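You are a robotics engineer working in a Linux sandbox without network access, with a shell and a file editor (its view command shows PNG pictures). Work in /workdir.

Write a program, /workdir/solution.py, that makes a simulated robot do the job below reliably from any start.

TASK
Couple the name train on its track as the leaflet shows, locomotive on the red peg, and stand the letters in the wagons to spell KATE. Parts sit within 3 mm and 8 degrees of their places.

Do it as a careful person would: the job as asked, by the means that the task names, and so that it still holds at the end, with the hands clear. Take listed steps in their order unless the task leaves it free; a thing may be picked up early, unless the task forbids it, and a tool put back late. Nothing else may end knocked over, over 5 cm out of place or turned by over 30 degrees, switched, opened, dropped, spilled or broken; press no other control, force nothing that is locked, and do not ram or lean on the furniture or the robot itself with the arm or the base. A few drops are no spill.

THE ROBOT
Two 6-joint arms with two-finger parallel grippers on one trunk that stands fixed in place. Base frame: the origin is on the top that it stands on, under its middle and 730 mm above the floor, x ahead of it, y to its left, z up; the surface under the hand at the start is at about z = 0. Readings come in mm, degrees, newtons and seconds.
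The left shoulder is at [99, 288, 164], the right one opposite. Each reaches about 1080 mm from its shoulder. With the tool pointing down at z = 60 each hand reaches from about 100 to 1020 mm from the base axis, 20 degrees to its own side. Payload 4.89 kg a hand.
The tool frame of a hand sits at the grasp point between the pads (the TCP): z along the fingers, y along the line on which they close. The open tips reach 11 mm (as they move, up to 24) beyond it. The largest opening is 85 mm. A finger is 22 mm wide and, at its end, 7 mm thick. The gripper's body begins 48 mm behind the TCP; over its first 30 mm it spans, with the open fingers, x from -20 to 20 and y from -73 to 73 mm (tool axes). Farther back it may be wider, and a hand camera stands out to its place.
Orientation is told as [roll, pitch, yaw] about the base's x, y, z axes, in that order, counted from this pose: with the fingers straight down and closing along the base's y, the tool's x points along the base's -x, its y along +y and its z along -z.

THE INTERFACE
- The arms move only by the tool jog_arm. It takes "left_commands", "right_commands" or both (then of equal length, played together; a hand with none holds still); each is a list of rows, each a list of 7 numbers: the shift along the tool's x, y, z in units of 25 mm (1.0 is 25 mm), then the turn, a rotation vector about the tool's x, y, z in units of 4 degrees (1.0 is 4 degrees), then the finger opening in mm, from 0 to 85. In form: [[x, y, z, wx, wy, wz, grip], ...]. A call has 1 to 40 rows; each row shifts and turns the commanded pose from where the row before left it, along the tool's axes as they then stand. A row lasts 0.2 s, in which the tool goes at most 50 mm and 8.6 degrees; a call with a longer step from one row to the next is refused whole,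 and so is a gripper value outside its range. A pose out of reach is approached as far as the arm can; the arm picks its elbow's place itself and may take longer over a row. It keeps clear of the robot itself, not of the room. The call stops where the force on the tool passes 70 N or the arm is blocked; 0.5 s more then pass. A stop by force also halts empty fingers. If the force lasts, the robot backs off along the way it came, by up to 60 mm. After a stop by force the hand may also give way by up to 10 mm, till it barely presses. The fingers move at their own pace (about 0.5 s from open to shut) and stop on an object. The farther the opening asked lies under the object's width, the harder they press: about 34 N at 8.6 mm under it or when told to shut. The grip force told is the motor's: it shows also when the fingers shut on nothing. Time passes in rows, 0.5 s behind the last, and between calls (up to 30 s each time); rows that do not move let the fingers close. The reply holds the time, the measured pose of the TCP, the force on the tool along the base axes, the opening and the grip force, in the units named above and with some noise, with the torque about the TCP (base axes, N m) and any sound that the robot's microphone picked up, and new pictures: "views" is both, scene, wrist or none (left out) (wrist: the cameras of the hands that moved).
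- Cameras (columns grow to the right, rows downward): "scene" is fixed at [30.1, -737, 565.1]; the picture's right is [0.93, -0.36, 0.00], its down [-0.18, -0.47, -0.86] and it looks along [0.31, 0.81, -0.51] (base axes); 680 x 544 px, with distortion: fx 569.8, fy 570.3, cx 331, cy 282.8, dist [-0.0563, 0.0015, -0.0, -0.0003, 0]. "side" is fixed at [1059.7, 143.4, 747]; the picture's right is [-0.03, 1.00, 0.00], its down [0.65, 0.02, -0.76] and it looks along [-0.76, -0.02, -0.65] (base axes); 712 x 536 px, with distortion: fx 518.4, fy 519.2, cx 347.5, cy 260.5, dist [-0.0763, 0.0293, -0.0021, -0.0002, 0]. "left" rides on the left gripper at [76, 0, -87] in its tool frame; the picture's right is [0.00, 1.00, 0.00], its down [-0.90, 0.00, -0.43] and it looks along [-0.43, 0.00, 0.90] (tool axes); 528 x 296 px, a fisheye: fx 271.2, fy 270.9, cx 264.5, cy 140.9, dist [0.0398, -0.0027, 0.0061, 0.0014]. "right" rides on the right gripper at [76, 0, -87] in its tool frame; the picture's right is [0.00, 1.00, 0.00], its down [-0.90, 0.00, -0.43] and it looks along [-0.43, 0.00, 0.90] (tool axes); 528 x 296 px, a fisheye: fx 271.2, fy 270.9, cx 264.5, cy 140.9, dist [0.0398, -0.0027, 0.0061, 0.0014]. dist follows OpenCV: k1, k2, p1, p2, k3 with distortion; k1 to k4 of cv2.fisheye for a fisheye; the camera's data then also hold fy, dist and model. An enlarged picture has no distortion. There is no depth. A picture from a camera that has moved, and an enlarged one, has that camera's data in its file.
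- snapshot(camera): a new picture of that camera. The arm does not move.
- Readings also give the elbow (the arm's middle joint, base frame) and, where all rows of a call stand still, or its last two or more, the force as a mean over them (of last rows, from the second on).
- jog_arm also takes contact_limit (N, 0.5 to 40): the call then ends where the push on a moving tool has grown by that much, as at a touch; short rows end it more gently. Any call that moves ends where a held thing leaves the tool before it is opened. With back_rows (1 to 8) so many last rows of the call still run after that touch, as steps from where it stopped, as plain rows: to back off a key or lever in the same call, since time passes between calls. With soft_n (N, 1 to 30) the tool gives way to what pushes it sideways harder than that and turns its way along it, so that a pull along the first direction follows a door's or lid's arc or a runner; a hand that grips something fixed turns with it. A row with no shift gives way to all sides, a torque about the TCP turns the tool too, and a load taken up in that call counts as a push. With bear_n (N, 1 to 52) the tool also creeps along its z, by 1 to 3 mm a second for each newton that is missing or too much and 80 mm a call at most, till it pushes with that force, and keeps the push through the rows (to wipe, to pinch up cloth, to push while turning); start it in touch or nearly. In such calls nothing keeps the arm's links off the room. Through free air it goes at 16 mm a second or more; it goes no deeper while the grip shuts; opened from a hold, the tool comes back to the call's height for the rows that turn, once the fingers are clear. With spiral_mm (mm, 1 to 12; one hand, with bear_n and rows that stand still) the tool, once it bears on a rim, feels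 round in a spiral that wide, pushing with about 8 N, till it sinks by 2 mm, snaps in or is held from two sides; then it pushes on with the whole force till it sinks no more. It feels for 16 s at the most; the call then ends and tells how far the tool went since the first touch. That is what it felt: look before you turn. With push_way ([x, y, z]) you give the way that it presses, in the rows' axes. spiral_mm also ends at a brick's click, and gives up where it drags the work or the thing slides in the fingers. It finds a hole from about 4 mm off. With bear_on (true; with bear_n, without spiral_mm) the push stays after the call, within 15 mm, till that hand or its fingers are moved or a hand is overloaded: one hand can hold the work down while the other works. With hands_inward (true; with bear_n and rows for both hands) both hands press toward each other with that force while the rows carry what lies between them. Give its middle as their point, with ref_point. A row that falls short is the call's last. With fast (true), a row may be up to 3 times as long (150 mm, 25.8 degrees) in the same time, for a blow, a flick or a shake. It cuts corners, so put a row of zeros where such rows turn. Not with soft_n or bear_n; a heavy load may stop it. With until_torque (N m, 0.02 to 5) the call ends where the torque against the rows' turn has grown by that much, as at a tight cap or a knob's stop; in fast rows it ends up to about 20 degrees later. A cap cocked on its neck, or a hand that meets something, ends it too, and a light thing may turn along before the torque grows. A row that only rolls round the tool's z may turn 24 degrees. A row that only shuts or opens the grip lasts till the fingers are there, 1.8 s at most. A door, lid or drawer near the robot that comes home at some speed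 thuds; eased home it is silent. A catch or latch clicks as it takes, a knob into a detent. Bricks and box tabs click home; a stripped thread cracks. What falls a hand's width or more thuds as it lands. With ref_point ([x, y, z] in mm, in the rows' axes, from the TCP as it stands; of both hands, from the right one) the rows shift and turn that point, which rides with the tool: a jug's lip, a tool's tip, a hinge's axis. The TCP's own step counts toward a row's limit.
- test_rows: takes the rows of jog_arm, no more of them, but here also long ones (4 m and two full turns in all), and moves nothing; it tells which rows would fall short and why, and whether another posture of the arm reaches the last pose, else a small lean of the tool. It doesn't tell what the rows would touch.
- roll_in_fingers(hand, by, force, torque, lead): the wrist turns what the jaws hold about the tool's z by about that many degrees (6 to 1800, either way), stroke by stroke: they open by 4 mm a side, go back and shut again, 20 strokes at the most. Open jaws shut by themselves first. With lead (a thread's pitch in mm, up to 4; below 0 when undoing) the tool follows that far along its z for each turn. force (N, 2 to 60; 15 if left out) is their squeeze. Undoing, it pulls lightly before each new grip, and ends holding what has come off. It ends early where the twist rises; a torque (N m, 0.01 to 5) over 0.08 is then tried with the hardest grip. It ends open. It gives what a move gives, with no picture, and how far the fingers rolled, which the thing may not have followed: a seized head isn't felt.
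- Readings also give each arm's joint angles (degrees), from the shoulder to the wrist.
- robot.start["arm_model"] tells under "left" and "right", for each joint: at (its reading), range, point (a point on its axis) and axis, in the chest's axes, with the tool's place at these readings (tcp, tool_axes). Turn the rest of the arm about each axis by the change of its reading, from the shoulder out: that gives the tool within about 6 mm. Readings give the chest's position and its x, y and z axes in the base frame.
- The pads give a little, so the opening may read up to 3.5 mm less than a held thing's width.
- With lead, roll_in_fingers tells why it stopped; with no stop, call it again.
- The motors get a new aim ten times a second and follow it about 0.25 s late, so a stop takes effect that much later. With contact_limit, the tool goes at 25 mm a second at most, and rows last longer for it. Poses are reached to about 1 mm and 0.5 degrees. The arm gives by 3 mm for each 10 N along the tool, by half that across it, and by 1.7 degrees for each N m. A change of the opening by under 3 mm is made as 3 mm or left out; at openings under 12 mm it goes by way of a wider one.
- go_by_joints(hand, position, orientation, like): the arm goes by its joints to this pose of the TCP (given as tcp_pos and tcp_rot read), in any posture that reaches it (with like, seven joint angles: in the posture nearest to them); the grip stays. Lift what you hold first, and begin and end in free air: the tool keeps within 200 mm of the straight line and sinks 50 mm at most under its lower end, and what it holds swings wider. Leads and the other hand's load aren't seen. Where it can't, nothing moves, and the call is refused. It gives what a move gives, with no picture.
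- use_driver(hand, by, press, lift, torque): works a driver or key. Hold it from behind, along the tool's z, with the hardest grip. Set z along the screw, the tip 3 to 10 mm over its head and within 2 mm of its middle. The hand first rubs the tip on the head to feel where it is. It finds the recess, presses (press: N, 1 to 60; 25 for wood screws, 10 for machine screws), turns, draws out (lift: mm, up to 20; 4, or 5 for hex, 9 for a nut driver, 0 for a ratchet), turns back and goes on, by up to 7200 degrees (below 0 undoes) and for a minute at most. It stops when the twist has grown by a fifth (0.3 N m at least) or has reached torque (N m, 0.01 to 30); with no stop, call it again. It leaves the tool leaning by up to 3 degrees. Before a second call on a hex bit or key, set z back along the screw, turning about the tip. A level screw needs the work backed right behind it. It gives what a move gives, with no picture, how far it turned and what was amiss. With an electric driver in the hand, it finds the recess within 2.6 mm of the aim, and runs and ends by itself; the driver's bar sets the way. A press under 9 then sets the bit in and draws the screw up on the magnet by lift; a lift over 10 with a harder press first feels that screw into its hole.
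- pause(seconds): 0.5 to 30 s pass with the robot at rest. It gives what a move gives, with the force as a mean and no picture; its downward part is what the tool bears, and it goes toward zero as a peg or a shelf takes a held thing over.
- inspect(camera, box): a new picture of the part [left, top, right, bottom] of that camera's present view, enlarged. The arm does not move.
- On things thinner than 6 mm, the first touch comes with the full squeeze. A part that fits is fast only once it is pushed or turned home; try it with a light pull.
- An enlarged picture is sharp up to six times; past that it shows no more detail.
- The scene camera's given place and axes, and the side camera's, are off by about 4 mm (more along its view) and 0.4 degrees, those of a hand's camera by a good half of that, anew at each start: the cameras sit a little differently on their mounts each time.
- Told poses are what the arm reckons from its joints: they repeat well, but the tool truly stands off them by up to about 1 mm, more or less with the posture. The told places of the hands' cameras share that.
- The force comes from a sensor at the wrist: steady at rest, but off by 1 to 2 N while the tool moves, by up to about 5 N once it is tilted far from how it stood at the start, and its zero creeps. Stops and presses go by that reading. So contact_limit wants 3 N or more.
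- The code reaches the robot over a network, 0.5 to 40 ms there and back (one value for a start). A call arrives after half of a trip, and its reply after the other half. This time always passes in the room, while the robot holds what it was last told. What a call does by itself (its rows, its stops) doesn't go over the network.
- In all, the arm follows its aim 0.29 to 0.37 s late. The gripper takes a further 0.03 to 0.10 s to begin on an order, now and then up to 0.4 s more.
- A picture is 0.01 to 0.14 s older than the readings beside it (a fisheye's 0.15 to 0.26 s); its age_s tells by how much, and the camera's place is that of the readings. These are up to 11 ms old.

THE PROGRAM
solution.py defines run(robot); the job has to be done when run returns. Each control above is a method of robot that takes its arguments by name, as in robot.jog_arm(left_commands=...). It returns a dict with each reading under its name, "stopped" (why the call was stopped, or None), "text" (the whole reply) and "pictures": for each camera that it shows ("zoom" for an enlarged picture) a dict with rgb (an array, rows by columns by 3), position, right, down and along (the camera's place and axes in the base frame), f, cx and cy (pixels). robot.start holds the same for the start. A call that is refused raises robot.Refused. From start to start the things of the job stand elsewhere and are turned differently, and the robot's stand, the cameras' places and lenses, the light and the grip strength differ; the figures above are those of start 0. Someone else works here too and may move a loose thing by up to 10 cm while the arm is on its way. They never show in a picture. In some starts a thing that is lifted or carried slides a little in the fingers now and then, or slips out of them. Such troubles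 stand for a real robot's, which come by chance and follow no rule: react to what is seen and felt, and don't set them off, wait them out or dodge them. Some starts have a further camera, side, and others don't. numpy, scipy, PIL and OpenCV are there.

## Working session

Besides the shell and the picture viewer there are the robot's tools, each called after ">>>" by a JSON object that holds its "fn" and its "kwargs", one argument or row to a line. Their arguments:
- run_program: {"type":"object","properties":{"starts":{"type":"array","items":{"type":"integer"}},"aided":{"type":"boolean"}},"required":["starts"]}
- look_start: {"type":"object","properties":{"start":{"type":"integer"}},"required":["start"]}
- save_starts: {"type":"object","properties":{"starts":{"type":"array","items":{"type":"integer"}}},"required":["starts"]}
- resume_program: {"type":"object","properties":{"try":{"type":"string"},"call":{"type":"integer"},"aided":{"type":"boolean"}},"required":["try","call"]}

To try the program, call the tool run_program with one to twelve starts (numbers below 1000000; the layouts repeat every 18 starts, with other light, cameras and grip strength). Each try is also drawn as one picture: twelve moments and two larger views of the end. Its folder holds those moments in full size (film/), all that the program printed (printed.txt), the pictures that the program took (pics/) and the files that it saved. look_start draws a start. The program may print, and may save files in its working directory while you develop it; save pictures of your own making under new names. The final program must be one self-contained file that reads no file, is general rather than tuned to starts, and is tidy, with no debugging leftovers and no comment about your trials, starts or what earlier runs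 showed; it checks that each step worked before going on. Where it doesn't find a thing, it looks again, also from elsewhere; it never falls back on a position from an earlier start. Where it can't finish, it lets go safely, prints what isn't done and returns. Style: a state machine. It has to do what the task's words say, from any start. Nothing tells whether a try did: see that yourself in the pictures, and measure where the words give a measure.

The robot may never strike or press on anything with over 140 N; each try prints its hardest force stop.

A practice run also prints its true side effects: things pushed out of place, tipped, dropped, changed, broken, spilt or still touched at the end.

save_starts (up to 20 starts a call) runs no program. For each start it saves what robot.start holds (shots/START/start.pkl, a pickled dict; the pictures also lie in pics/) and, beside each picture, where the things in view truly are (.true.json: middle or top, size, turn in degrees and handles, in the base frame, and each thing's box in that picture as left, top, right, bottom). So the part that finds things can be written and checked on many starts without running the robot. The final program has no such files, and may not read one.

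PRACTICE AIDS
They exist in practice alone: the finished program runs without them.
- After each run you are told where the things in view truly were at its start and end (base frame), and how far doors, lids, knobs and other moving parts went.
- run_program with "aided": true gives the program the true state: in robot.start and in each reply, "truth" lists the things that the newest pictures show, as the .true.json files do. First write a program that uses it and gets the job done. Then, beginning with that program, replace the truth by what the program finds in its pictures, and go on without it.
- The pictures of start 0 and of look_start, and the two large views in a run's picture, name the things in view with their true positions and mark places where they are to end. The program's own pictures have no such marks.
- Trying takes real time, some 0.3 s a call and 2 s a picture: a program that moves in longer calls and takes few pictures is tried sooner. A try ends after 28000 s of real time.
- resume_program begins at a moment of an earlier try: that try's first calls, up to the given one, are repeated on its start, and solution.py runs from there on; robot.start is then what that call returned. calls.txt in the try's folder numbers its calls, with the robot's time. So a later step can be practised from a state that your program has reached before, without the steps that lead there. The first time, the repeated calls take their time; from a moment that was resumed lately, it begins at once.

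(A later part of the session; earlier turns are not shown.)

View /workdir/dev/m0.png

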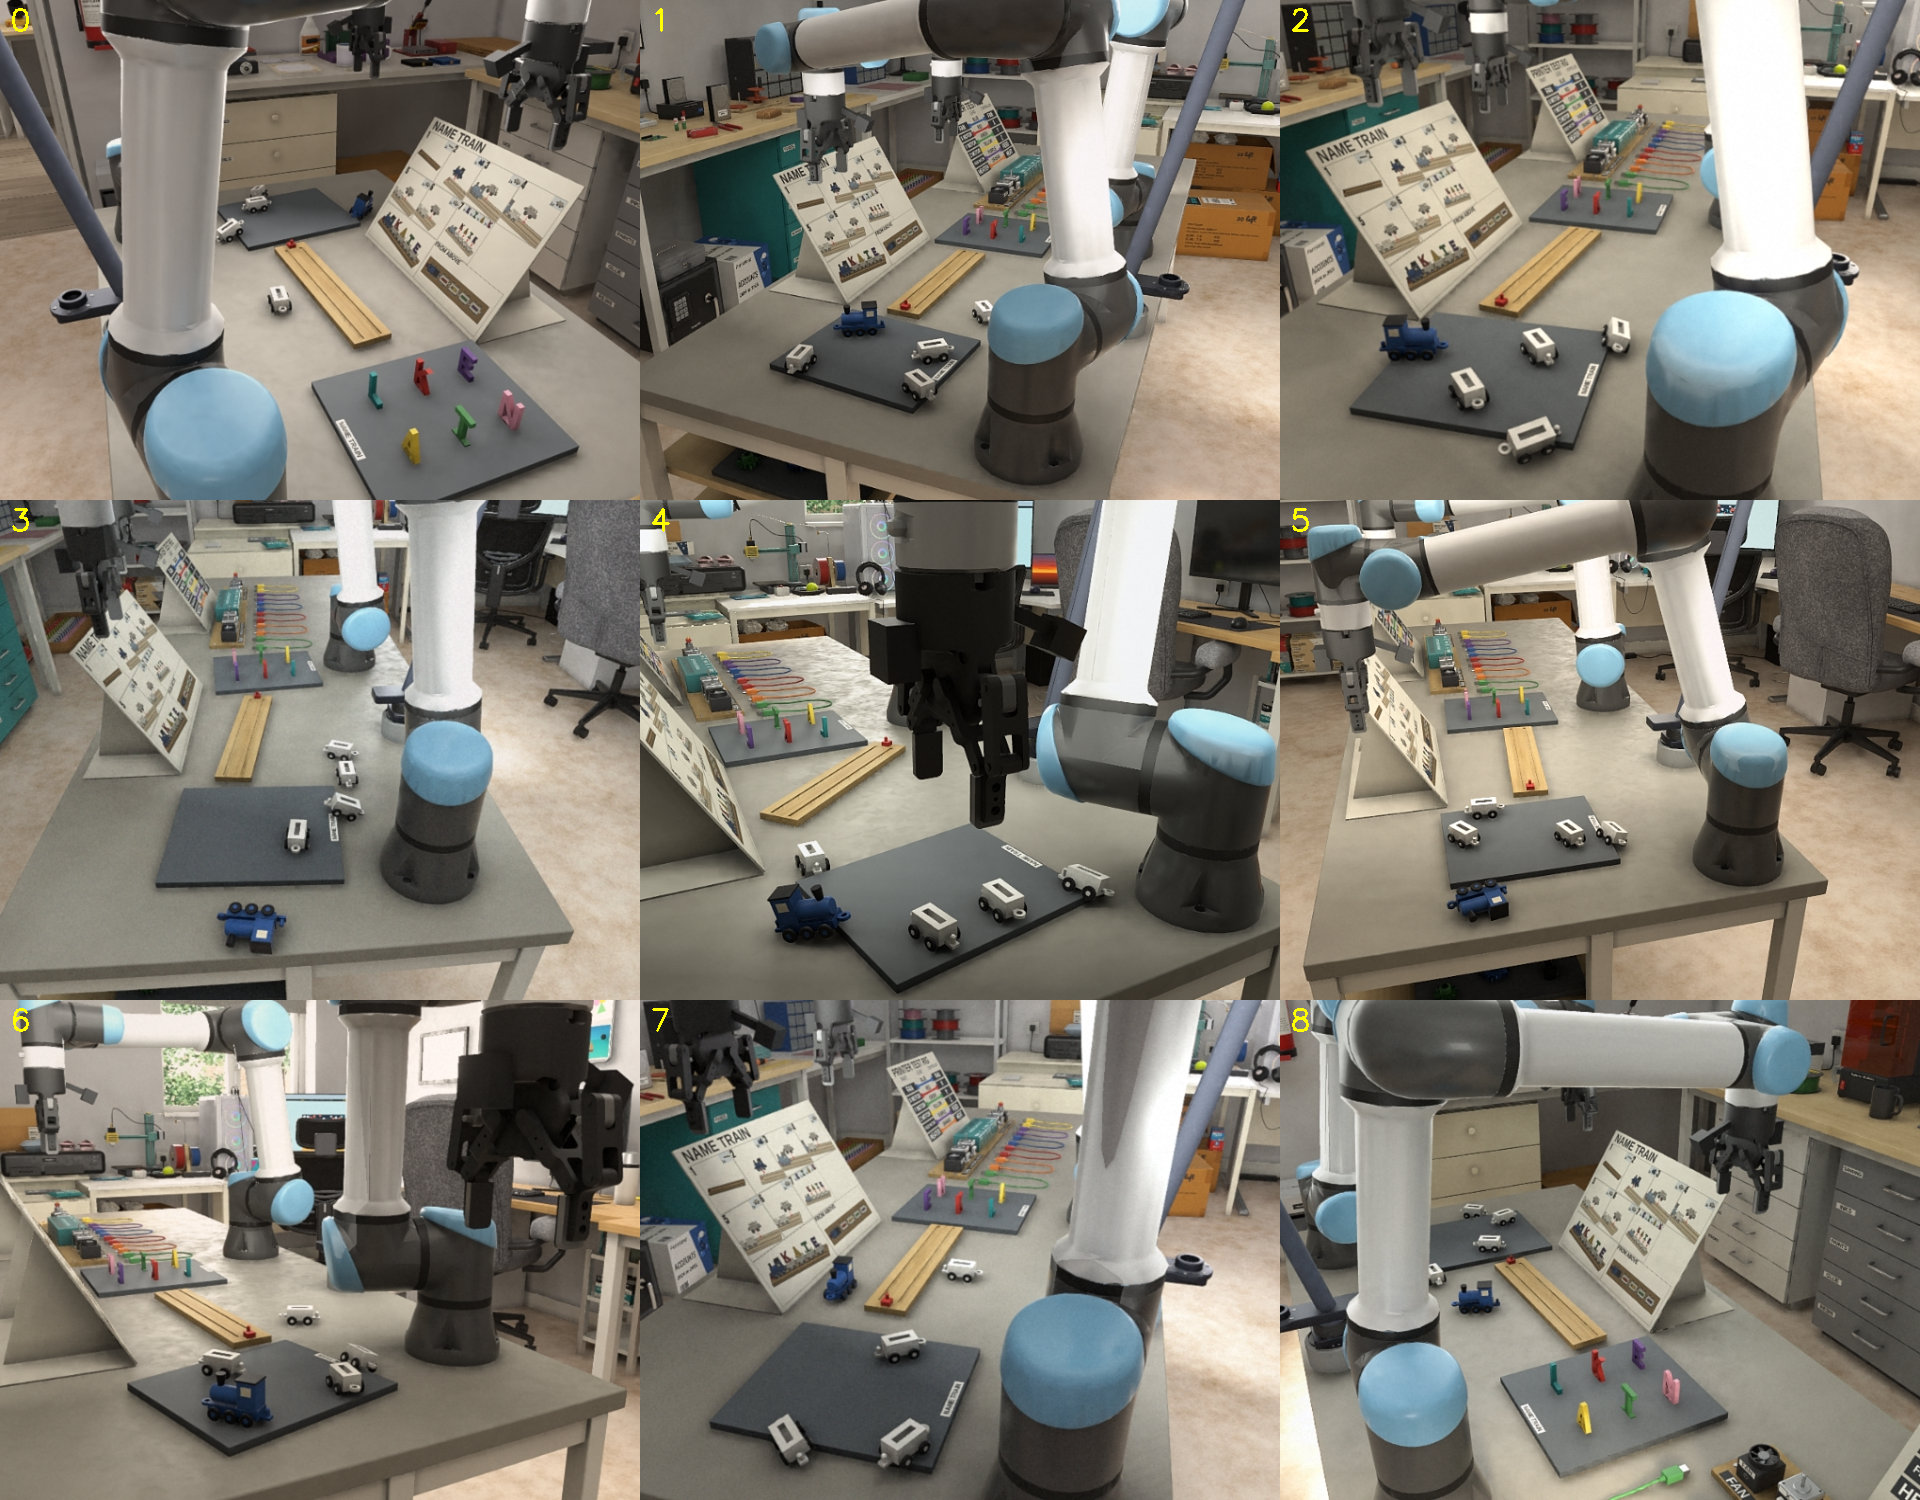

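View /workdir/dev/m1.png

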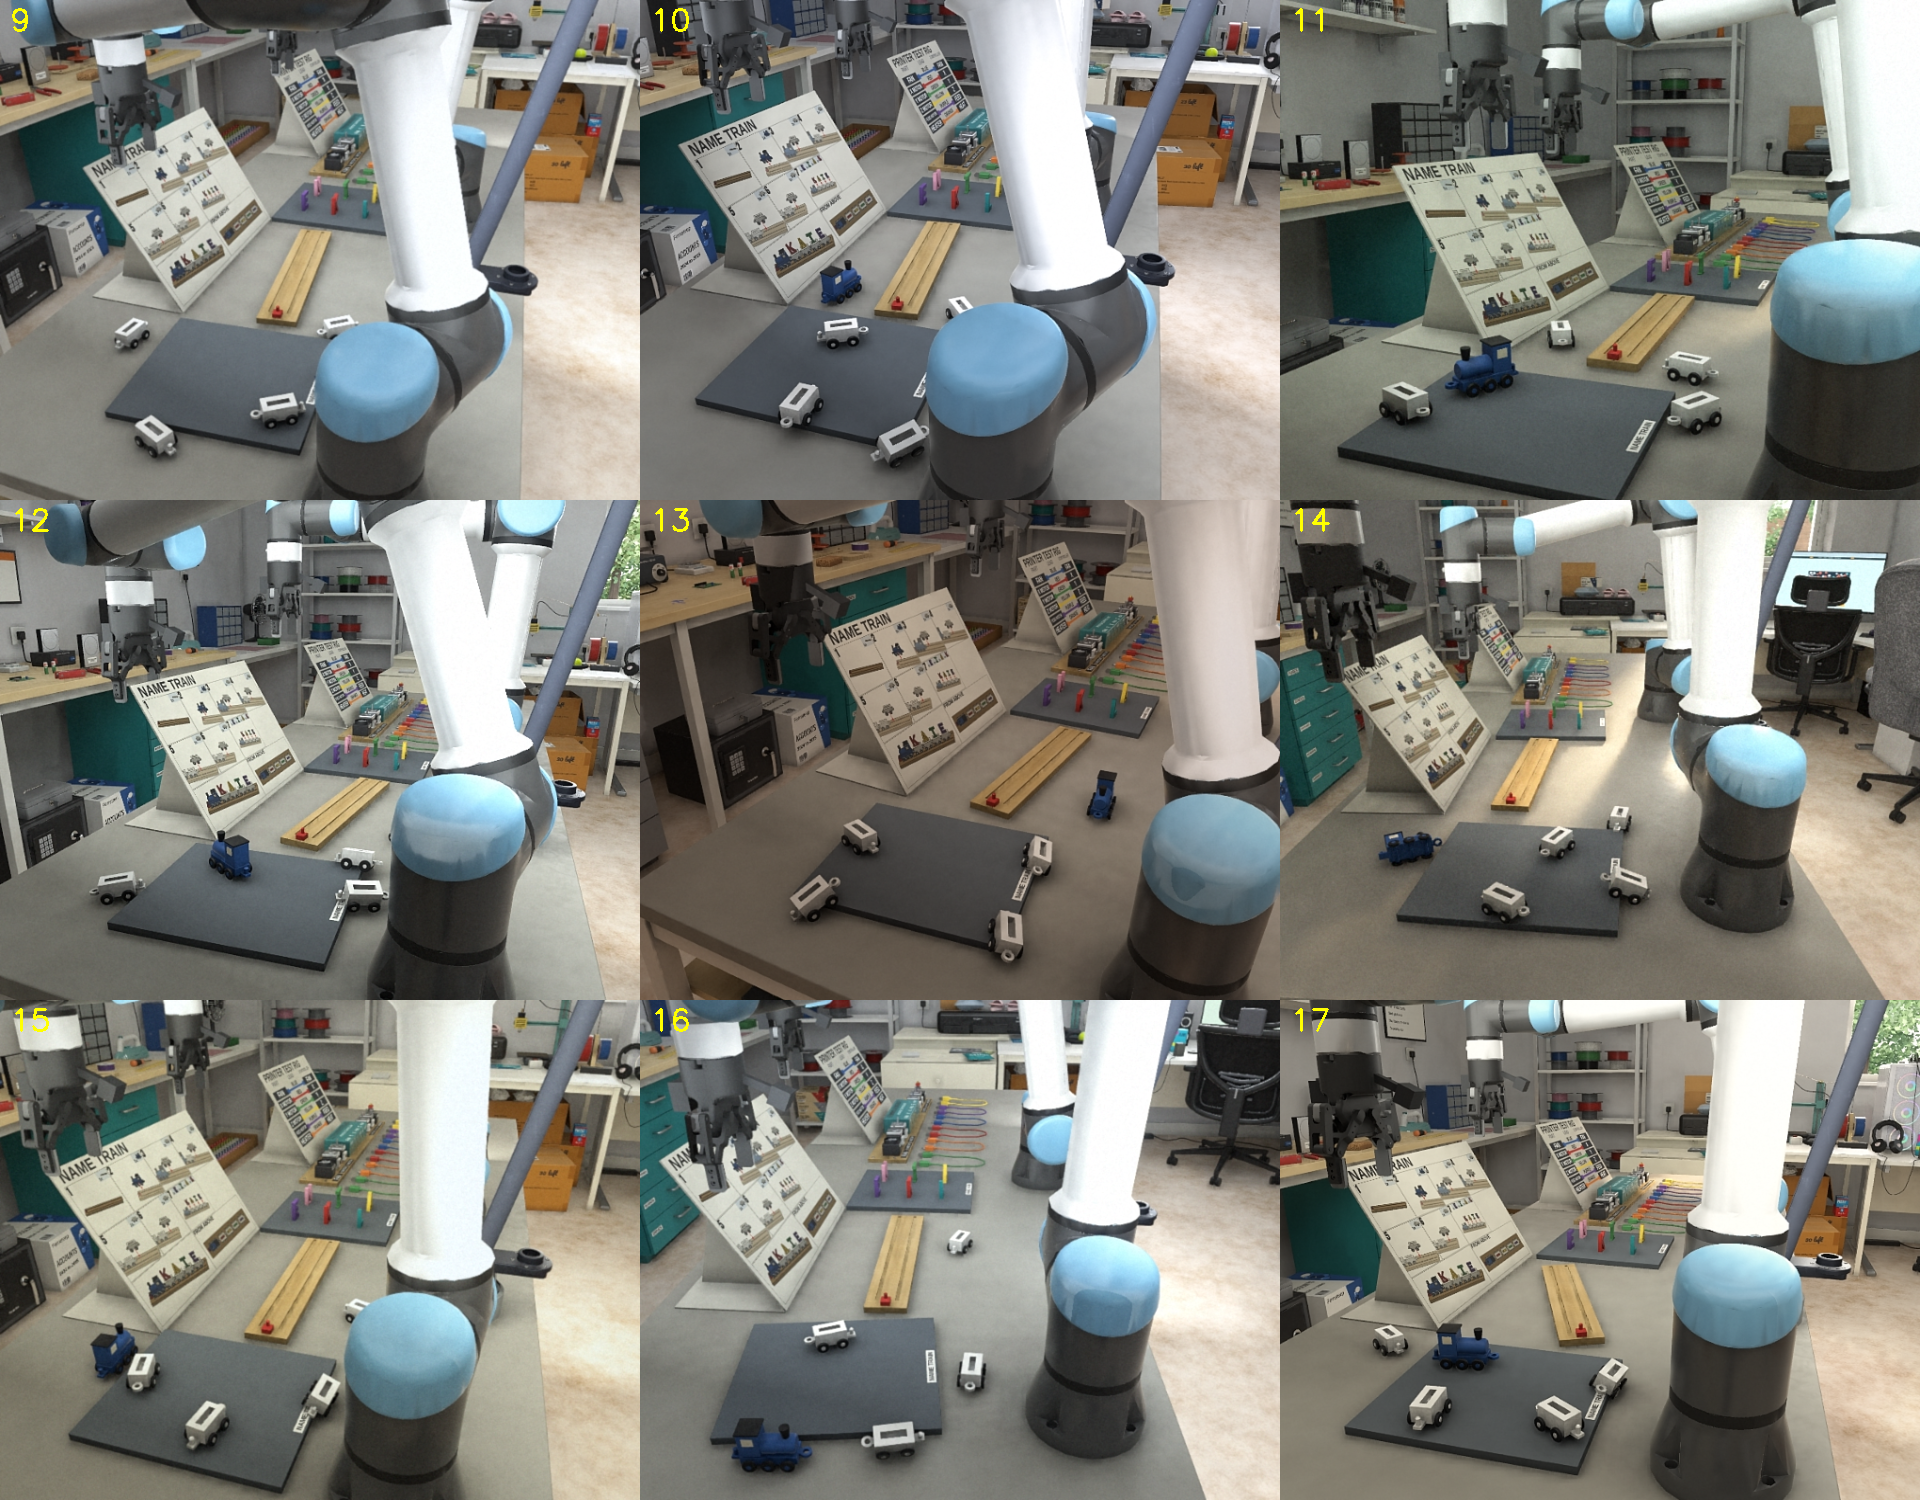

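```bash
cd /workdir && cat > dev/lib0.py <<'EOF'
import numpy as np, cv2, pickle, json
from scipy.spatial.transform import Rotation as Rot
R0 = np.diag([-1.0, 1.0, -1.0])
def rot_of(rpy):
    return Rot.from_euler('xyz', rpy, degrees=True).as_matrix() @ R0
def down(yaw, pitch=0, roll=0):
    return rot_of([roll, pitch, yaw])
class Arm:
    def __init__(s, robot, side):
        s.robot, s.side = robot, side
        s.take(robot.start); s.grip = 85
    def take(s, r):
        s.r = r
        s.p = np.array(r[s.side + '_tcp_pos'], float); s.R = rot_of(r[s.side + '_tcp_rot'])
    def rows(s, p, R, grip, step=40, turn=8):
        dp = np.asarray(p, float) - s.p
        rv = Rot.from_matrix(s.R.T @ R).as_rotvec(degrees=True)
        n = int(max(1, np.ceil(np.linalg.norm(dp) / step), np.ceil(np.linalg.norm(rv) / turn)))
        rows = []; Rc = s.R.copy()
        for i in range(n):
            rows.append([*(Rc.T @ dp / n / 25), *(rv / n / 4), grip])
            Rc = Rc @ Rot.from_rotvec(rv / n, degrees=True).as_matrix()
        return [[float(x) for x in r] for r in rows]
    def move(s, p, R=None, grip=None, step=40, **kw):
        if R is None: R = s.R
        if grip is not None: s.grip = grip
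        rows = s.rows(p, R, s.grip, step)
        r = s.robot.jog_arm(**{s.side + '_commands': rows}, **kw)
        s.take(r)
        print(s.side, 'to', np.round(p, 1), '->', s.p, r[s.side + '_tcp_rot'], r['stopped'], r[s.side + '_ft_force'], r[s.side + '_gripper_width'])
        return r
EOF
cat dev/lib0.py > solution.py; cat >> solution.py <<'EOF'
def run(robot):
    L = Arm(robot, 'left'); Rr = Arm(robot, 'right')
    out = {}
    def keep(name, r):
        out[name] = r
    print(robot.start.keys())
    print(robot.start.get('truth'))
    Rr.move([350, -300, 350])
    r = Rr.move([430, 0, 250], down(0, -30), views='wrist'); keep('leaf', r)
    print(r['text'])
    keep('leafz', robot.inspect(camera='right', box=[0, 0, 528, 296]))
    r = robot.inspect(camera='right', box=[64, 0, 264, 150]); keep('leafz1', r)
    print(r['text'], {k: {kk: (vv.shape if kk == 'rgb' else vv) for kk, vv in v.items()} for k, v in r['pictures'].items()})
    keep('leafz2', robot.inspect(camera='right', box=[264, 0, 464, 150]))
    keep('leafz3', robot.inspect(camera='right', box=[64, 146, 264, 296]))
    keep('leafz4', robot.inspect(camera='right', box=[264, 146, 464, 296]))
    keep('scz', robot.inspect(camera='scene', box=[380, 120, 630, 380]))
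    Rr.move([350, -300, 300], down(0))
    r = Rr.move([300, -315, 150], down(0, -10), views='wrist'); keep('letters', r)
    keep('lettersz', robot.inspect(camera='right', box=[114, 0, 414, 200]))
    r = L.move([321, 424, 300])
    r = L.move([321, 424, 90], down(90), views='wrist'); keep('w', r)
    keep('wz', robot.inspect(camera='left', box=[184, 20, 344, 160]))
    r = L.move([321, 424, 90], down(0), views='wrist'); keep('w2', r)
    keep('w2z', robot.inspect(camera='left', box=[184, 20, 344, 160]))
    pickle.dump(out, open('out.pkl', 'wb'))
EOF
```

```text
(no output)
```

>>> {"fn": "run_program", "kwargs": {
  "starts": [0],
  "aided": true
}}

```text
start 0: the program ran to its end; ended at 17 s after 16 calls; force stops 0; side effects: none; picture: runs/002_start0/film.png
truly, at the start (base frame, mm): train track middle [348.0, 42.0, 17.0], turned -86.0 degrees; toy locomotive middle [562.0, 325.0, 33.0], turned -141.0 degrees; toy wagon middle [231.0, 320.0, 21.0], turned -168.0 degrees; toy wagon middle [321.0, 424.0, 27.0], turned -177.0 degrees; toy wagon middle [350.0, 509.0, 20.0], turned -120.0 degrees; toy wagon middle [251.0, 23.0, 15.0], turned 83.0 degrees; purple letter middle [450.0, -265.0, 30.0], turned -90.0 degrees; red letter middle [375.0, -265.0, 30.0], turned -90.0 degrees; green letter middle [375.0, -365.0, 30.0], turned -90.0 degrees; yellow letter middle [300.0, -365.0, 30.0], turned -90.0 degrees; name train leaflet middle [611.0, 9.0, 133.0], turned -90.0 degrees; pink letter middle [450.0, -365.0, 30.0], turned -90.0 degrees; wagon board middle [380.0, 378.0, 6.0], turned -85.0 degrees; letter board middle [370.0, -315.0, 6.0], turned -90.0 degrees; teal letter middle [300.0, -265.0, 30.0], turned -90.0 degrees
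truly, at the end (base frame, mm): train track middle [348.0, 42.0, 17.0], turned -86.0 degrees; toy locomotive middle [562.0, 325.0, 33.0], turned -141.0 degrees; toy wagon middle [231.0, 320.0, 21.0], turned -168.0 degrees; toy wagon middle [321.0, 424.0, 27.0], turned -177.0 degrees; toy wagon middle [350.0, 509.0, 20.0], turned -120.0 degrees; toy wagon middle [251.0, 23.0, 15.0], turned 83.0 degrees; purple letter middle [450.0, -265.0, 30.0], turned -90.0 degrees; red letter middle [375.0, -265.0, 30.0], turned -90.0 degrees; green letter middle [375.0, -365.0, 30.0], turned -90.0 degrees; yellow letter middle [300.0, -365.0, 30.0], turned -90.0 degrees; wagon board middle [380.0, 378.0, 6.0], turned -85.0 degrees; teal letter middle [300.0, -265.0, 30.0], turned -90.0 degrees; letter board middle [370.0, -315.0, 6.0], turned -90.0 degrees; pink letter middle [450.0, -365.0, 30.0], turned -90.0 degrees; green lead plug middle [369.0, -502.0, 7.0], turned -90.0 degrees; green test lead middle [269.0, -540.0, 3.0]
 'size': [34.0, 8.0, 51.0], 'yaw': -90.0, 'tilt': 0, 'foot_top_z': [4.0, 55.0]}, {'name': 'name train leaflet', 'centre': [611.0, 9.0, 133.0], 'size': [420.0, 193.0, 265.0], 'yaw': -90.0, 'tilt': 0, 'foot_top_z': [0.0, 265.0]}, {'name': 'pink letter', 'centre': [450.0, -365.0, 30.0], 'size': [34.0, 8.0, 51.0], 'yaw': -90.0, 'tilt': 0, 'foot_top_z': [4.0, 55.0]}, {'name': 'wagon board', 'centre': [380.0, 378.0, 6.0], 'size': [240.0, 280.0, 12.0], 'yaw': -85.0, 'tilt': 0, 'foot_top_z': [0.0, 12.0]}, {'name': 'letter board', 'centre': [370.0, -315.0, 6.0], 'size': [240.0, 280.0, 12.0], 'yaw': -90.0, 'tilt': 0, 'foot_top_z': [0.0, 12.0]}, {'name': 'teal letter', 'centre': [300.0, -265.0, 30.0], 'size': [30.0, 8.0, 51.0], 'yaw': -90.0, 'tilt': 0, 'foot_top_z':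 [4.0, 55.0]}]
right to [ 350 -300  350] -> [ 349.8 -299.6  349.9] [0.3, -0.2, -0.1] None [0.4, 0.5, -0.5] 85.2
right to [430   0 250] -> [4.297e+02 4.000e-01 2.483e+02] [-0.1, -29.8, 0.0] None [0.9, -0.4, 0.5] 85.2
time_s: 4.7
left_tcp_pos: [609.7, 444.4, 327.5]
left_tcp_rot: [0.0, 0.0, 0.0]
left_ft_force: [-0.5, 0.2, 0.5]
left_moment: [-0.03, -0.09, 0.0]
left_gripper_width: 85.2
left_finger_force: 0.1
left_joint angles: [-16.6, 5.7, 0.0, 86.9, 92.5, 90.0, -16.6]
left_elbow: [102.0, 425.0, 587.1]
right_tcp_pos: [429.7, 0.4, 248.3]
right_tcp_rot: [-0.1, -29.8, 0.0]
right_ft_force: [0.9, -0.4, 0.5]
right_moment: [0.08, 0.14, -0.04]
right_gripper_width: 85.2
right_finger_force: 0.1
right_joint angles: [43.5, 3.3, 0.0, 112.1, 137.8, 110.1, 39.5]
right_elbow: [72.8, -398.0, 588.0]
right joints allow a turn about the tool's z of: [130.0, -210.0]
chest position: [-0.1, 0.0, 163.9]
chest axes: [[1.0, 0.0001, 0.0], [-0.0001, 1.0, 0.0], [0.0, 0.0, 1.0]]
1.99 times; it has an f, cx and cy of its own {'zoom': {'position': array([320.8,   1.1, 285.6]), 'right': array([ 6.0e-04,  1.0e+00, -1.1e-03]), 'down': array([5.690e-01, 6.000e-04, 8.223e-01]), 'along': array([ 0.8223, -0.0011, -0.569 ]), 'f': 539.2, 'cx': 528.8, 'cy': 439.0, 'age_s': 0.234, 'rgb': (528, 528, 3)}}
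right to [ 350 -300  300] -> [ 350.4 -300.5  300.8] [0.4, -0.3, 0.2] None [0.2, 0.8, 0.2] 85.2
right to [ 300 -315  150] -> [ 299.3 -316.6  150.4] [-0.3, -9.6, -0.2] None [0.8, 0.5, 0.2] 85.2
left to [321 424 300] -> [320.8 423.8 299.7] [0.0, 0.0, 0.0] None [0.2, 1.2, 0.8] 85.2
left to [321 424  90] -> [320.8 424.   90.3] [0.0, 0.2, 90.1] None [-0.2, 0.2, 1.4] 85.2
left to [321 424  90] -> [320.5 423.7  90.4] [-0.1, 0.0, -0.1] None [-0.6, 0.1, 0.6] 85.2
```

```bash
cd /workdir && ls -R runs/002_start0 && cat runs/002_start0/calls.txt && python3 -c "
import cv2,glob
for f in sorted(glob.glob('runs/002_start0/pics/*.png')): print(f, cv2.imread(f).shape)"; cat runs/002_start0/pics/004*.json
```

```text
runs/002_start0:
calls.txt
film
film.png
out.pkl
pics
printed.txt
solution.py

runs/002_start0/film:
00_0s.png
01_0s.png
02_7s.png
03_7s.png
04_7s.png
05_7s.png
06_14s.png
07_14s.png
08_14s.png
09_14s.png
10_17s.png
11_17s.png

runs/002_start0/pics:
000_left.json
000_left.png
000_right.json
000_right.png
000_scene.json
000_scene.png
000_side.json
000_side.png
002_right.json
002_right.png
003_zoom.json
003_zoom.png
004_zoom.json
004_zoom.png
005_zoom.json
005_zoom.png
006_zoom.json
006_zoom.png
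007_zoom.json
007_zoom.png
008_zoom.json
008_zoom.png
011_right.json
011_right.png
012_zoom.json
012_zoom.png
014_left.json
014_left.png
016_zoom.json
016_zoom.png
017_left.json
017_left.png
018_zoom.json
018_zoom.png
1 2.1 s jog_arm
2 4.7 s jog_arm
3 4.7 s inspect
4 4.7 s inspect
5 4.8 s inspect
6 4.8 s inspect
7 4.8 s inspect
8 4.9 s inspect
9 7.1 s jog_arm
10 8.6 s jog_arm
11 8.6 s inspect
12 11.0 s jog_arm
13 14.0 s jog_arm
14 14.1 s inspect
15 17.1 s jog_arm
16 17.1 s inspect
runs/002_start0/pics/000_left.png (296, 528, 3)
runs/002_start0/pics/000_right.png (296, 528, 3)
runs/002_start0/pics/000_scene.png (544, 680, 3)
runs/002_start0/pics/000_side.png (536, 712, 3)
runs/002_start0/pics/002_right.png (296, 528, 3)
runs/002_start0/pics/003_zoom.png (528, 528, 3)
runs/002_start0/pics/004_zoom.png (528, 528, 3)
runs/002_start0/pics/005_zoom.png (528, 528, 3)
runs/002_start0/pics/006_zoom.png (528, 528, 3)
runs/002_start0/pics/007_zoom.png (528, 528, 3)
runs/002_start0/pics/008_zoom.png (545, 680, 3)
runs/002_start0/pics/011_right.png (296, 528, 3)
runs/002_start0/pics/012_zoom.png (528, 528, 3)
runs/002_start0/pics/014_left.png (296, 528, 3)
runs/002_start0/pics/016_zoom.png (528, 528, 3)
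runs/002_start0/pics/017_left.png (296, 528, 3)
runs/002_start0/pics/018_zoom.png (528, 528, 3)
{"position": [320.8, 1.1, 285.6], "right": [0.0006, 1.0, -0.0011], "down": [0.569, 0.0006, 0.8223], "along": [0.8223, -0.0011, -0.569], "f": 539.2, "cx": 528.8, "cy": 439.0, "age_s": 0.234}
```

```bash
cd /workdir && python3 -c "
import cv2,glob,numpy as np
P='runs/002_start0/pics/'
g=lambda n: cv2.imread(P+n+'_zoom.png')[::-1,::-1]
cv2.imwrite('dev/a.png',np.vstack([np.hstack([g('007'),g('006'),g('003')]),np.hstack([g('005'),g('004'),g('012')])]))
cv2.imwrite('dev/b.png',np.hstack([g('016'),g('018')]))
"
```

```text
(no output)
```

View /workdir/dev/a.png

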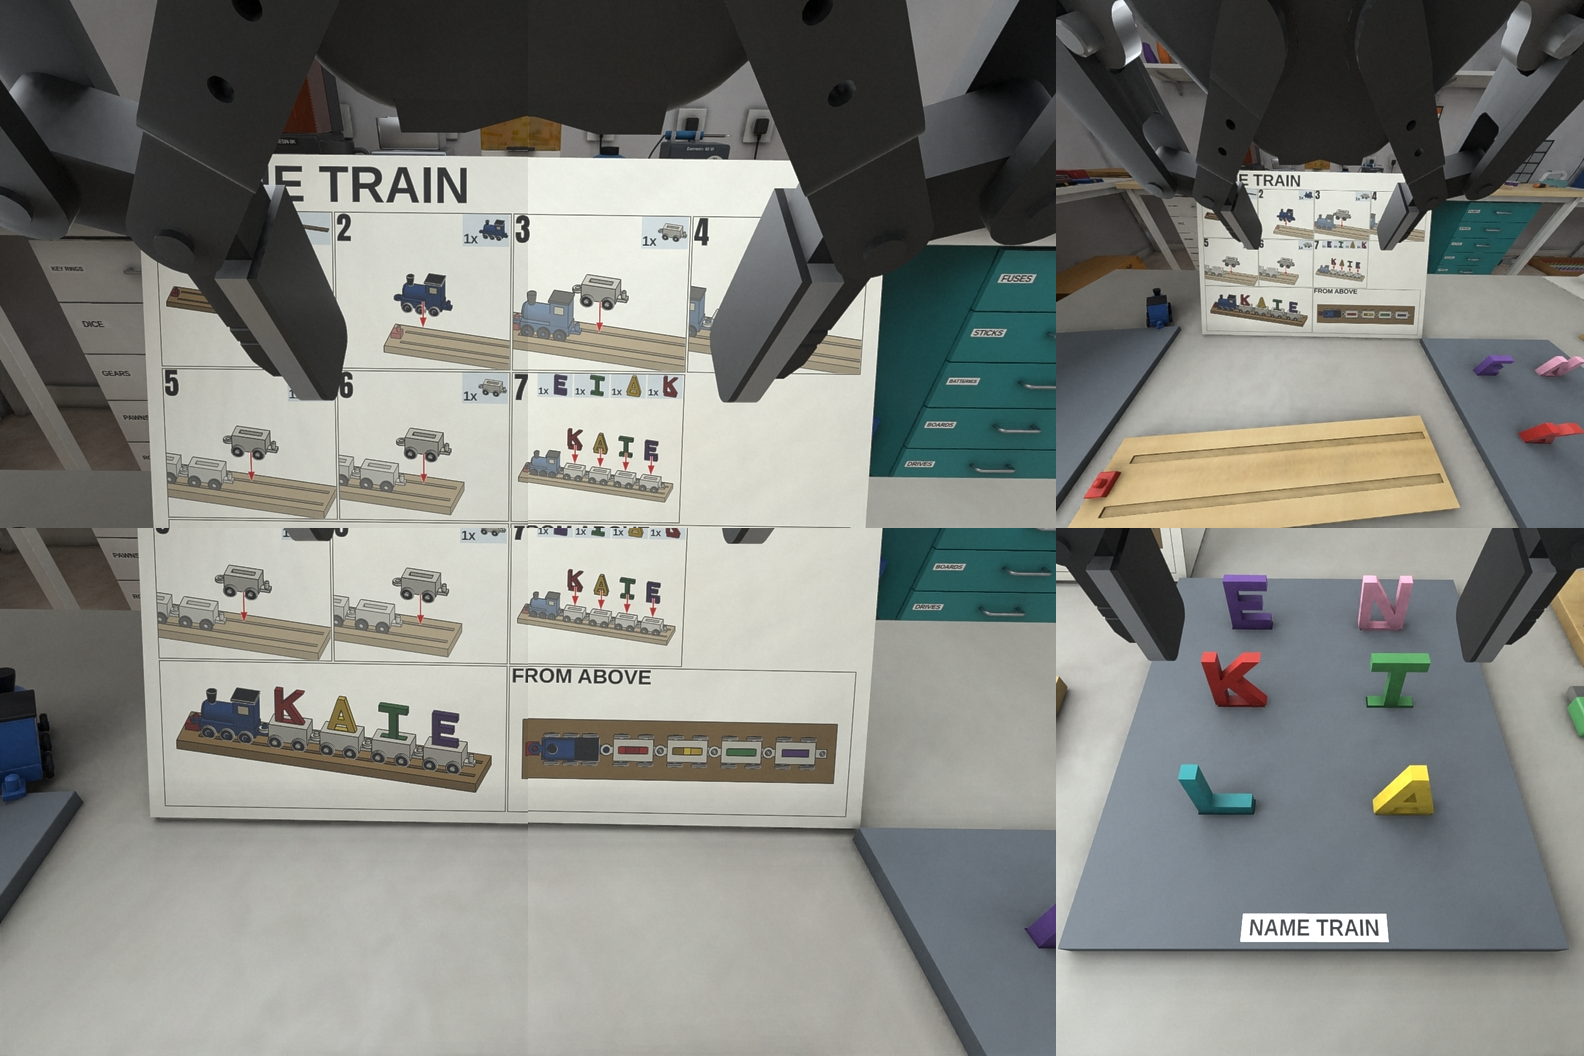

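View /workdir/dev/b.png

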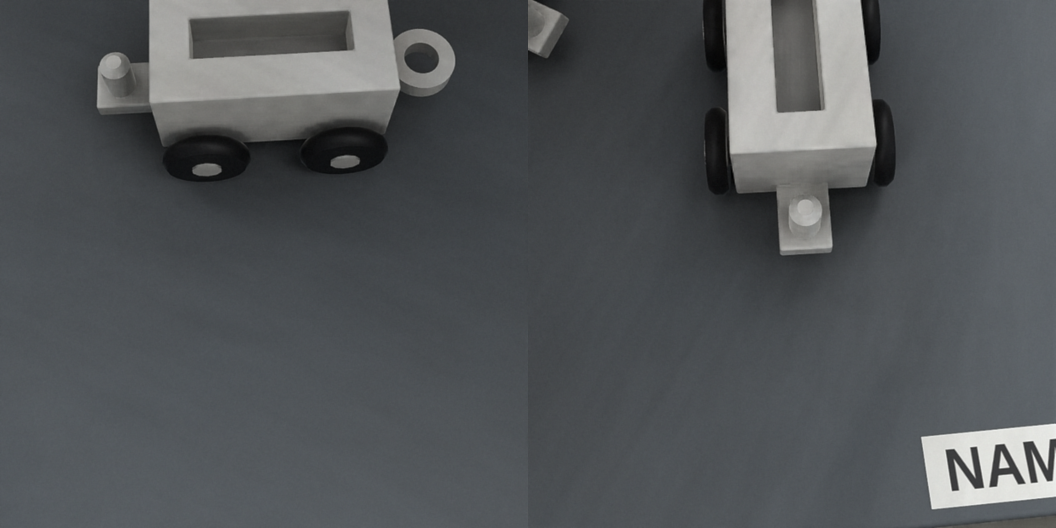

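```bash
cd /workdir && cat >> dev/lib0.py <<'EOF'
CAM = np.array([76., 0, -87]); AX = np.array([-0.4303, 0, 0.9027])
def fish(cam, P):
    M = np.array([cam['right'], cam['down'], cam['along']])
    q = M @ (np.asarray(P, float) - cam['position'])
    r = np.hypot(q[0], q[1]); th = np.arctan2(r, q[2]); k = cam['dist']
    td = th * (1 + k[0]*th**2 + k[1]*th**4 + k[2]*th**6 + k[3]*th**8)
    return np.array([cam['cx'] + cam['f'] * td * q[0] / max(r, 1e-9), cam['cy'] + cam['fy'] * td * q[1] / max(r, 1e-9)])
def tilt(yaw, pitch=0, roll=0):
    return Rot.from_euler('z', yaw, degrees=True).as_matrix() @ rot_of([roll, pitch, 0])
def view(a, target, yaw, pitch, dist, half, roll=0):
    R = tilt(yaw, pitch, roll)
    p = np.asarray(target, float) - R @ (CAM + dist * AX)
    a.move(p, R)
    r = a.robot.pause(seconds=0.5); a.take(r)
    h = 271 * half / dist
    z = a.robot.inspect(camera=a.side, box=[264.5 - h, 140.9 - h, 264.5 + h, 140.9 + h])
    return dict(pic=z['pictures']['zoom'], p=a.p.copy(), R=a.R.copy(), q=r[a.side + '_joint angles'], w=r[a.side + '_gripper_width'], keys=list(z))
EOF
cat dev/lib0.py > solution.py; cat >> solution.py <<'EOF'
def run(robot):
    L = Arm(robot, 'left'); Rr = Arm(robot, 'right')
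    out = {}
    L.move([450, 200, 330])
    for name, tgt, d, half in (('wagon', [466, 365, 27], 165, 45), ('loco', [436, 221, 41], 190, 55)):
        out[name] = []
        for yaw, pitch in ((0, 25), (0, -10), (7, -40), (-45, -20), (-83, -40), (-83, 0), (-130, -15), (-60, 15), (0, 0), (50, -20), (97, -40), (97, 10), (150, -10), (60, 0)):
            if name == 'loco': yaw += 24 if -100 < yaw < 100 else 0
            if name == 'loco' and yaw > 60 and pitch < -20: pitch = -20
            out[name].append(view(L, tgt, yaw, pitch, d, half))
        L.move(L.p + [0, 0, 60], down(0))
    print(out['wagon'][0]['keys'])
    L.move([450, 400, 300], down(0))
    Rr.move([400, -350, 300])
    out['peg'] = []
    for yaw, pitch in ((0, 25), (0, -10), (0, -40), (-45, -20), (-90, -40), (-90, 10), (-140, 0), (-50, 0), (45, -10), (90, -35), (90, 10)):
        out['peg'].append(view(Rr, [400, 85, 15], yaw, pitch, 165, 45))
    out['track'] = []
    for yaw, pitch, tgt in ((90, 10, [395, -215, 12]), (0, -30, [395, -215, 12]), (-90, -20, [395, -215, 12]), (0, 20, [395, -215, 12])):
        out['track'].append(view(Rr, tgt, yaw, pitch, 200, 55))
    for yaw, pitch in ((0, 20), (0, -20), (90, 0), (-90, 0)):
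        out['track'].append(view(Rr, [395, -65, 12], yaw, pitch, 380, 185))
    out['letters'] = []
    for tgt in ([375, -365, 35], [450, -365, 35], [375, -465, 35], [300, -465, 35], [300, -365, 35], [450, -465, 35]):
        for yaw, pitch in ((0, -25), (40, -10), (-40, 0)):
            out['letters'].append(view(Rr, tgt, yaw, pitch, 175, 38))
    pickle.dump(out, open('out.pkl', 'wb'))
EOF
```

```text
(no output)
```

>>> {"fn": "run_program", "kwargs": {
  "starts": [1]
}}

```text
start 1: the program ran to its end; ended at 222 s after 200 calls; force stops 0; side effects: none; picture: runs/003_start1/film.png
truly, at the start (base frame, mm): train track middle [395.0, -65.0, 17.0], turned -92.0 degrees; toy locomotive middle [436.0, 221.0, 41.0], turned -149.0 degrees; toy wagon middle [273.0, 258.0, 27.0], turned 41.0 degrees; toy wagon middle [466.0, 365.0, 27.0], turned 97.0 degrees; toy wagon middle [248.0, 63.0, 15.0], turned -49.0 degrees; toy wagon middle [251.0, 364.0, 27.0], turned 148.0 degrees; purple letter middle [450.0, -365.0, 30.0], turned -90.0 degrees; red letter middle [375.0, -365.0, 30.0], turned -90.0 degrees; green letter middle [375.0, -465.0, 30.0], turned -90.0 degrees; yellow letter middle [300.0, -465.0, 30.0], turned -90.0 degrees; pink letter middle [450.0, -465.0, 30.0], turned -90.0 degrees; name train leaflet middle [623.0, -98.0, 133.0], turned -90.0 degrees; letter board middle [370.0, -415.0, 6.0], turned -90.0 degrees; teal letter middle [300.0, -365.0, 30.0], turned -90.0 degrees; green lead plug middle [369.0, -602.0, 7.0], turned -90.0 degrees; wagon board middle [372.0, 271.0, 6.0], turned -95.0 degrees
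truly, at the end (base frame, mm): train track middle [395.0, -65.0, 17.0], turned -92.0 degrees; toy locomotive middle [436.0, 221.0, 41.0], turned -149.0 degrees; toy wagon middle [273.0, 258.0, 27.0], turned 41.0 degrees; toy wagon middle [427.0, 333.0, 27.0], turned 91.0 degrees; toy wagon middle [248.0, 63.0, 15.0], turned -49.0 degrees; toy wagon middle [251.0, 364.0, 27.0], turned 148.0 degrees; purple letter middle [450.0, -365.0, 30.0], turned -90.0 degrees; red letter middle [375.0, -365.0, 30.0], turned -90.0 degrees; green letter middle [375.0, -465.0, 30.0], turned -90.0 degrees; yellow letter middle [300.0, -465.0, 30.0], turned -90.0 degrees; pink letter middle [450.0, -465.0, 30.0], turned -90.0 degrees; letter board middle [370.0, -415.0, 6.0], turned -90.0 degrees; green lead plug middle [369.0, -602.0, 7.0], turned -90.0 degrees; teal letter middle [300.0, -365.0, 30.0], turned -90.0 degrees; green lead plug middle [369.0, -678.0, 7.0], turned -90.0 degrees; green test lead middle [269.0, -640.0, 3.0]
0.5, 0.1, 0.5] 85.3
right to [ 395.  -173.6   96.5] -> [ 394.9 -174.2   96.3] [-0.1, -20.2, -89.9] None [0.7, -0.3, 0.8] 85.3
right to [ 417.5 -215.   103.3] -> [ 417.5 -214.3  103.1] [0.0, 20.1, -0.1] None [-0.4, -0.5, 0.3] 85.3
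right to [400.3 -65.  282.5] -> [399.9 -65.1 282.5] [-0.2, 20.0, -0.2] None [-0.2, 0.0, 0.2] 85.3
right to [225.2 -65.  222.7] -> [225.1 -65.6 223. ] [0.0, -20.0, 0.0] None [0.3, 0.2, 0.4] 85.3
right to [ 395.  -152.5  268. ] -> [ 396.  -152.1  267.9] [0.0, 0.0, 90.4] None [-0.3, -0.4, 0.1] 85.3
right to [395.   22.5 268. ] -> [394.2 -35.3 268.3] [0.1, 0.1, -150.9] None [0.2, -0.6, 0.3] 85.3
right to [ 345.6 -365.    99.6] -> [394.2 -35.4 268.3] [0.1, 0.1, -151.0] None [-0.1, -0.4, 0.5] 85.3
right to [ 366.1 -372.5  105. ] -> [ 366.5 -373.2  105.6] [-0.1, -9.8, 40.0] None [0.0, 0.1, 0.4] 85.3
right to [ 375.5 -365.4  106. ] -> [ 375.2 -366.2  106. ] [-0.2, 0.0, -39.9] None [-0.4, -0.5, 0.2] 85.3
right to [ 420.6 -365.    99.6] -> [ 421.1 -364.3  100. ] [0.0, -25.0, 0.3] None [-0.1, 0.0, 0.5] 85.3
right to [ 441.1 -372.5  105. ] -> [ 440.8 -372.2  105.1] [0.3, -9.9, 39.7] None [-0.3, 0.0, 0.2] 85.3
right to [ 450.5 -365.4  106. ] -> [ 450.5 -365.8  105.1] [-0.3, -0.1, -39.7] None [-0.4, -0.9, -0.2] 85.3
right to [ 345.6 -465.    99.6] -> [ 364.6 -447.1  100.9] [1.6, -21.0, -7.5] None [0.6, 0.7, 0.1] 85.3
right to [ 366.1 -472.5  105. ] -> [ 365.3 -472.5  104.3] [0.2, -9.8, 39.9] None [-0.7, 0.0, 0.4] 85.3
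right to [ 375.5 -465.4  106. ] -> [ 375.8 -465.6  106.1] [0.1, -0.3, -40.1] None [-0.1, -0.5, 0.6] 85.3
right to [ 270.6 -465.    99.6] -> [ 313.1 -465.   102.6] [1.9, -14.8, -16.9] None [0.2, -0.2, 0.1] 85.3
right to [ 291.1 -472.5  105. ] -> [ 296.1 -472.   104.1] [0.3, -11.3, 28.1] None [0.2, -0.4, 0.7] 85.3
right to [ 300.5 -465.4  106. ] -> [ 300.2 -464.8  106.5] [0.0, -0.3, -39.8] None [0.1, -0.7, -0.1] 85.3
right to [ 270.6 -365.    99.6] -> [ 293.9 -442.7  104.3] [1.4, -5.5, -31.3] None [0.4, -0.8, 0.2] 85.3
right to [ 291.1 -372.5  105. ] -> [ 294.  -441.6  104.2] [1.3, -5.4, -30.3] None [0.2, -0.6, 0.5] 85.3
right to [ 300.5 -365.4  106. ] -> [ 300.  -365.   106.3] [-0.2, -0.3, -40.0] None [0.2, -0.8, 0.1] 85.3
right to [ 420.6 -465.    99.6] -> [ 421.2 -465.2   99.4] [0.5, -24.9, -0.1] None [-0.5, -0.2, 0.5] 85.3
right to [ 441.1 -472.5  105. ] -> [ 440.9 -472.4  105.1] [-0.3, -9.9, 40.2] None [0.1, -0.4, 0.0] 85.3
right to [ 450.5 -465.4  106. ] -> [ 450.5 -465.3  105.3] [-0.2, 0.1, -40.2] None [-0.2, -0.3, 0.4] 85.3
```

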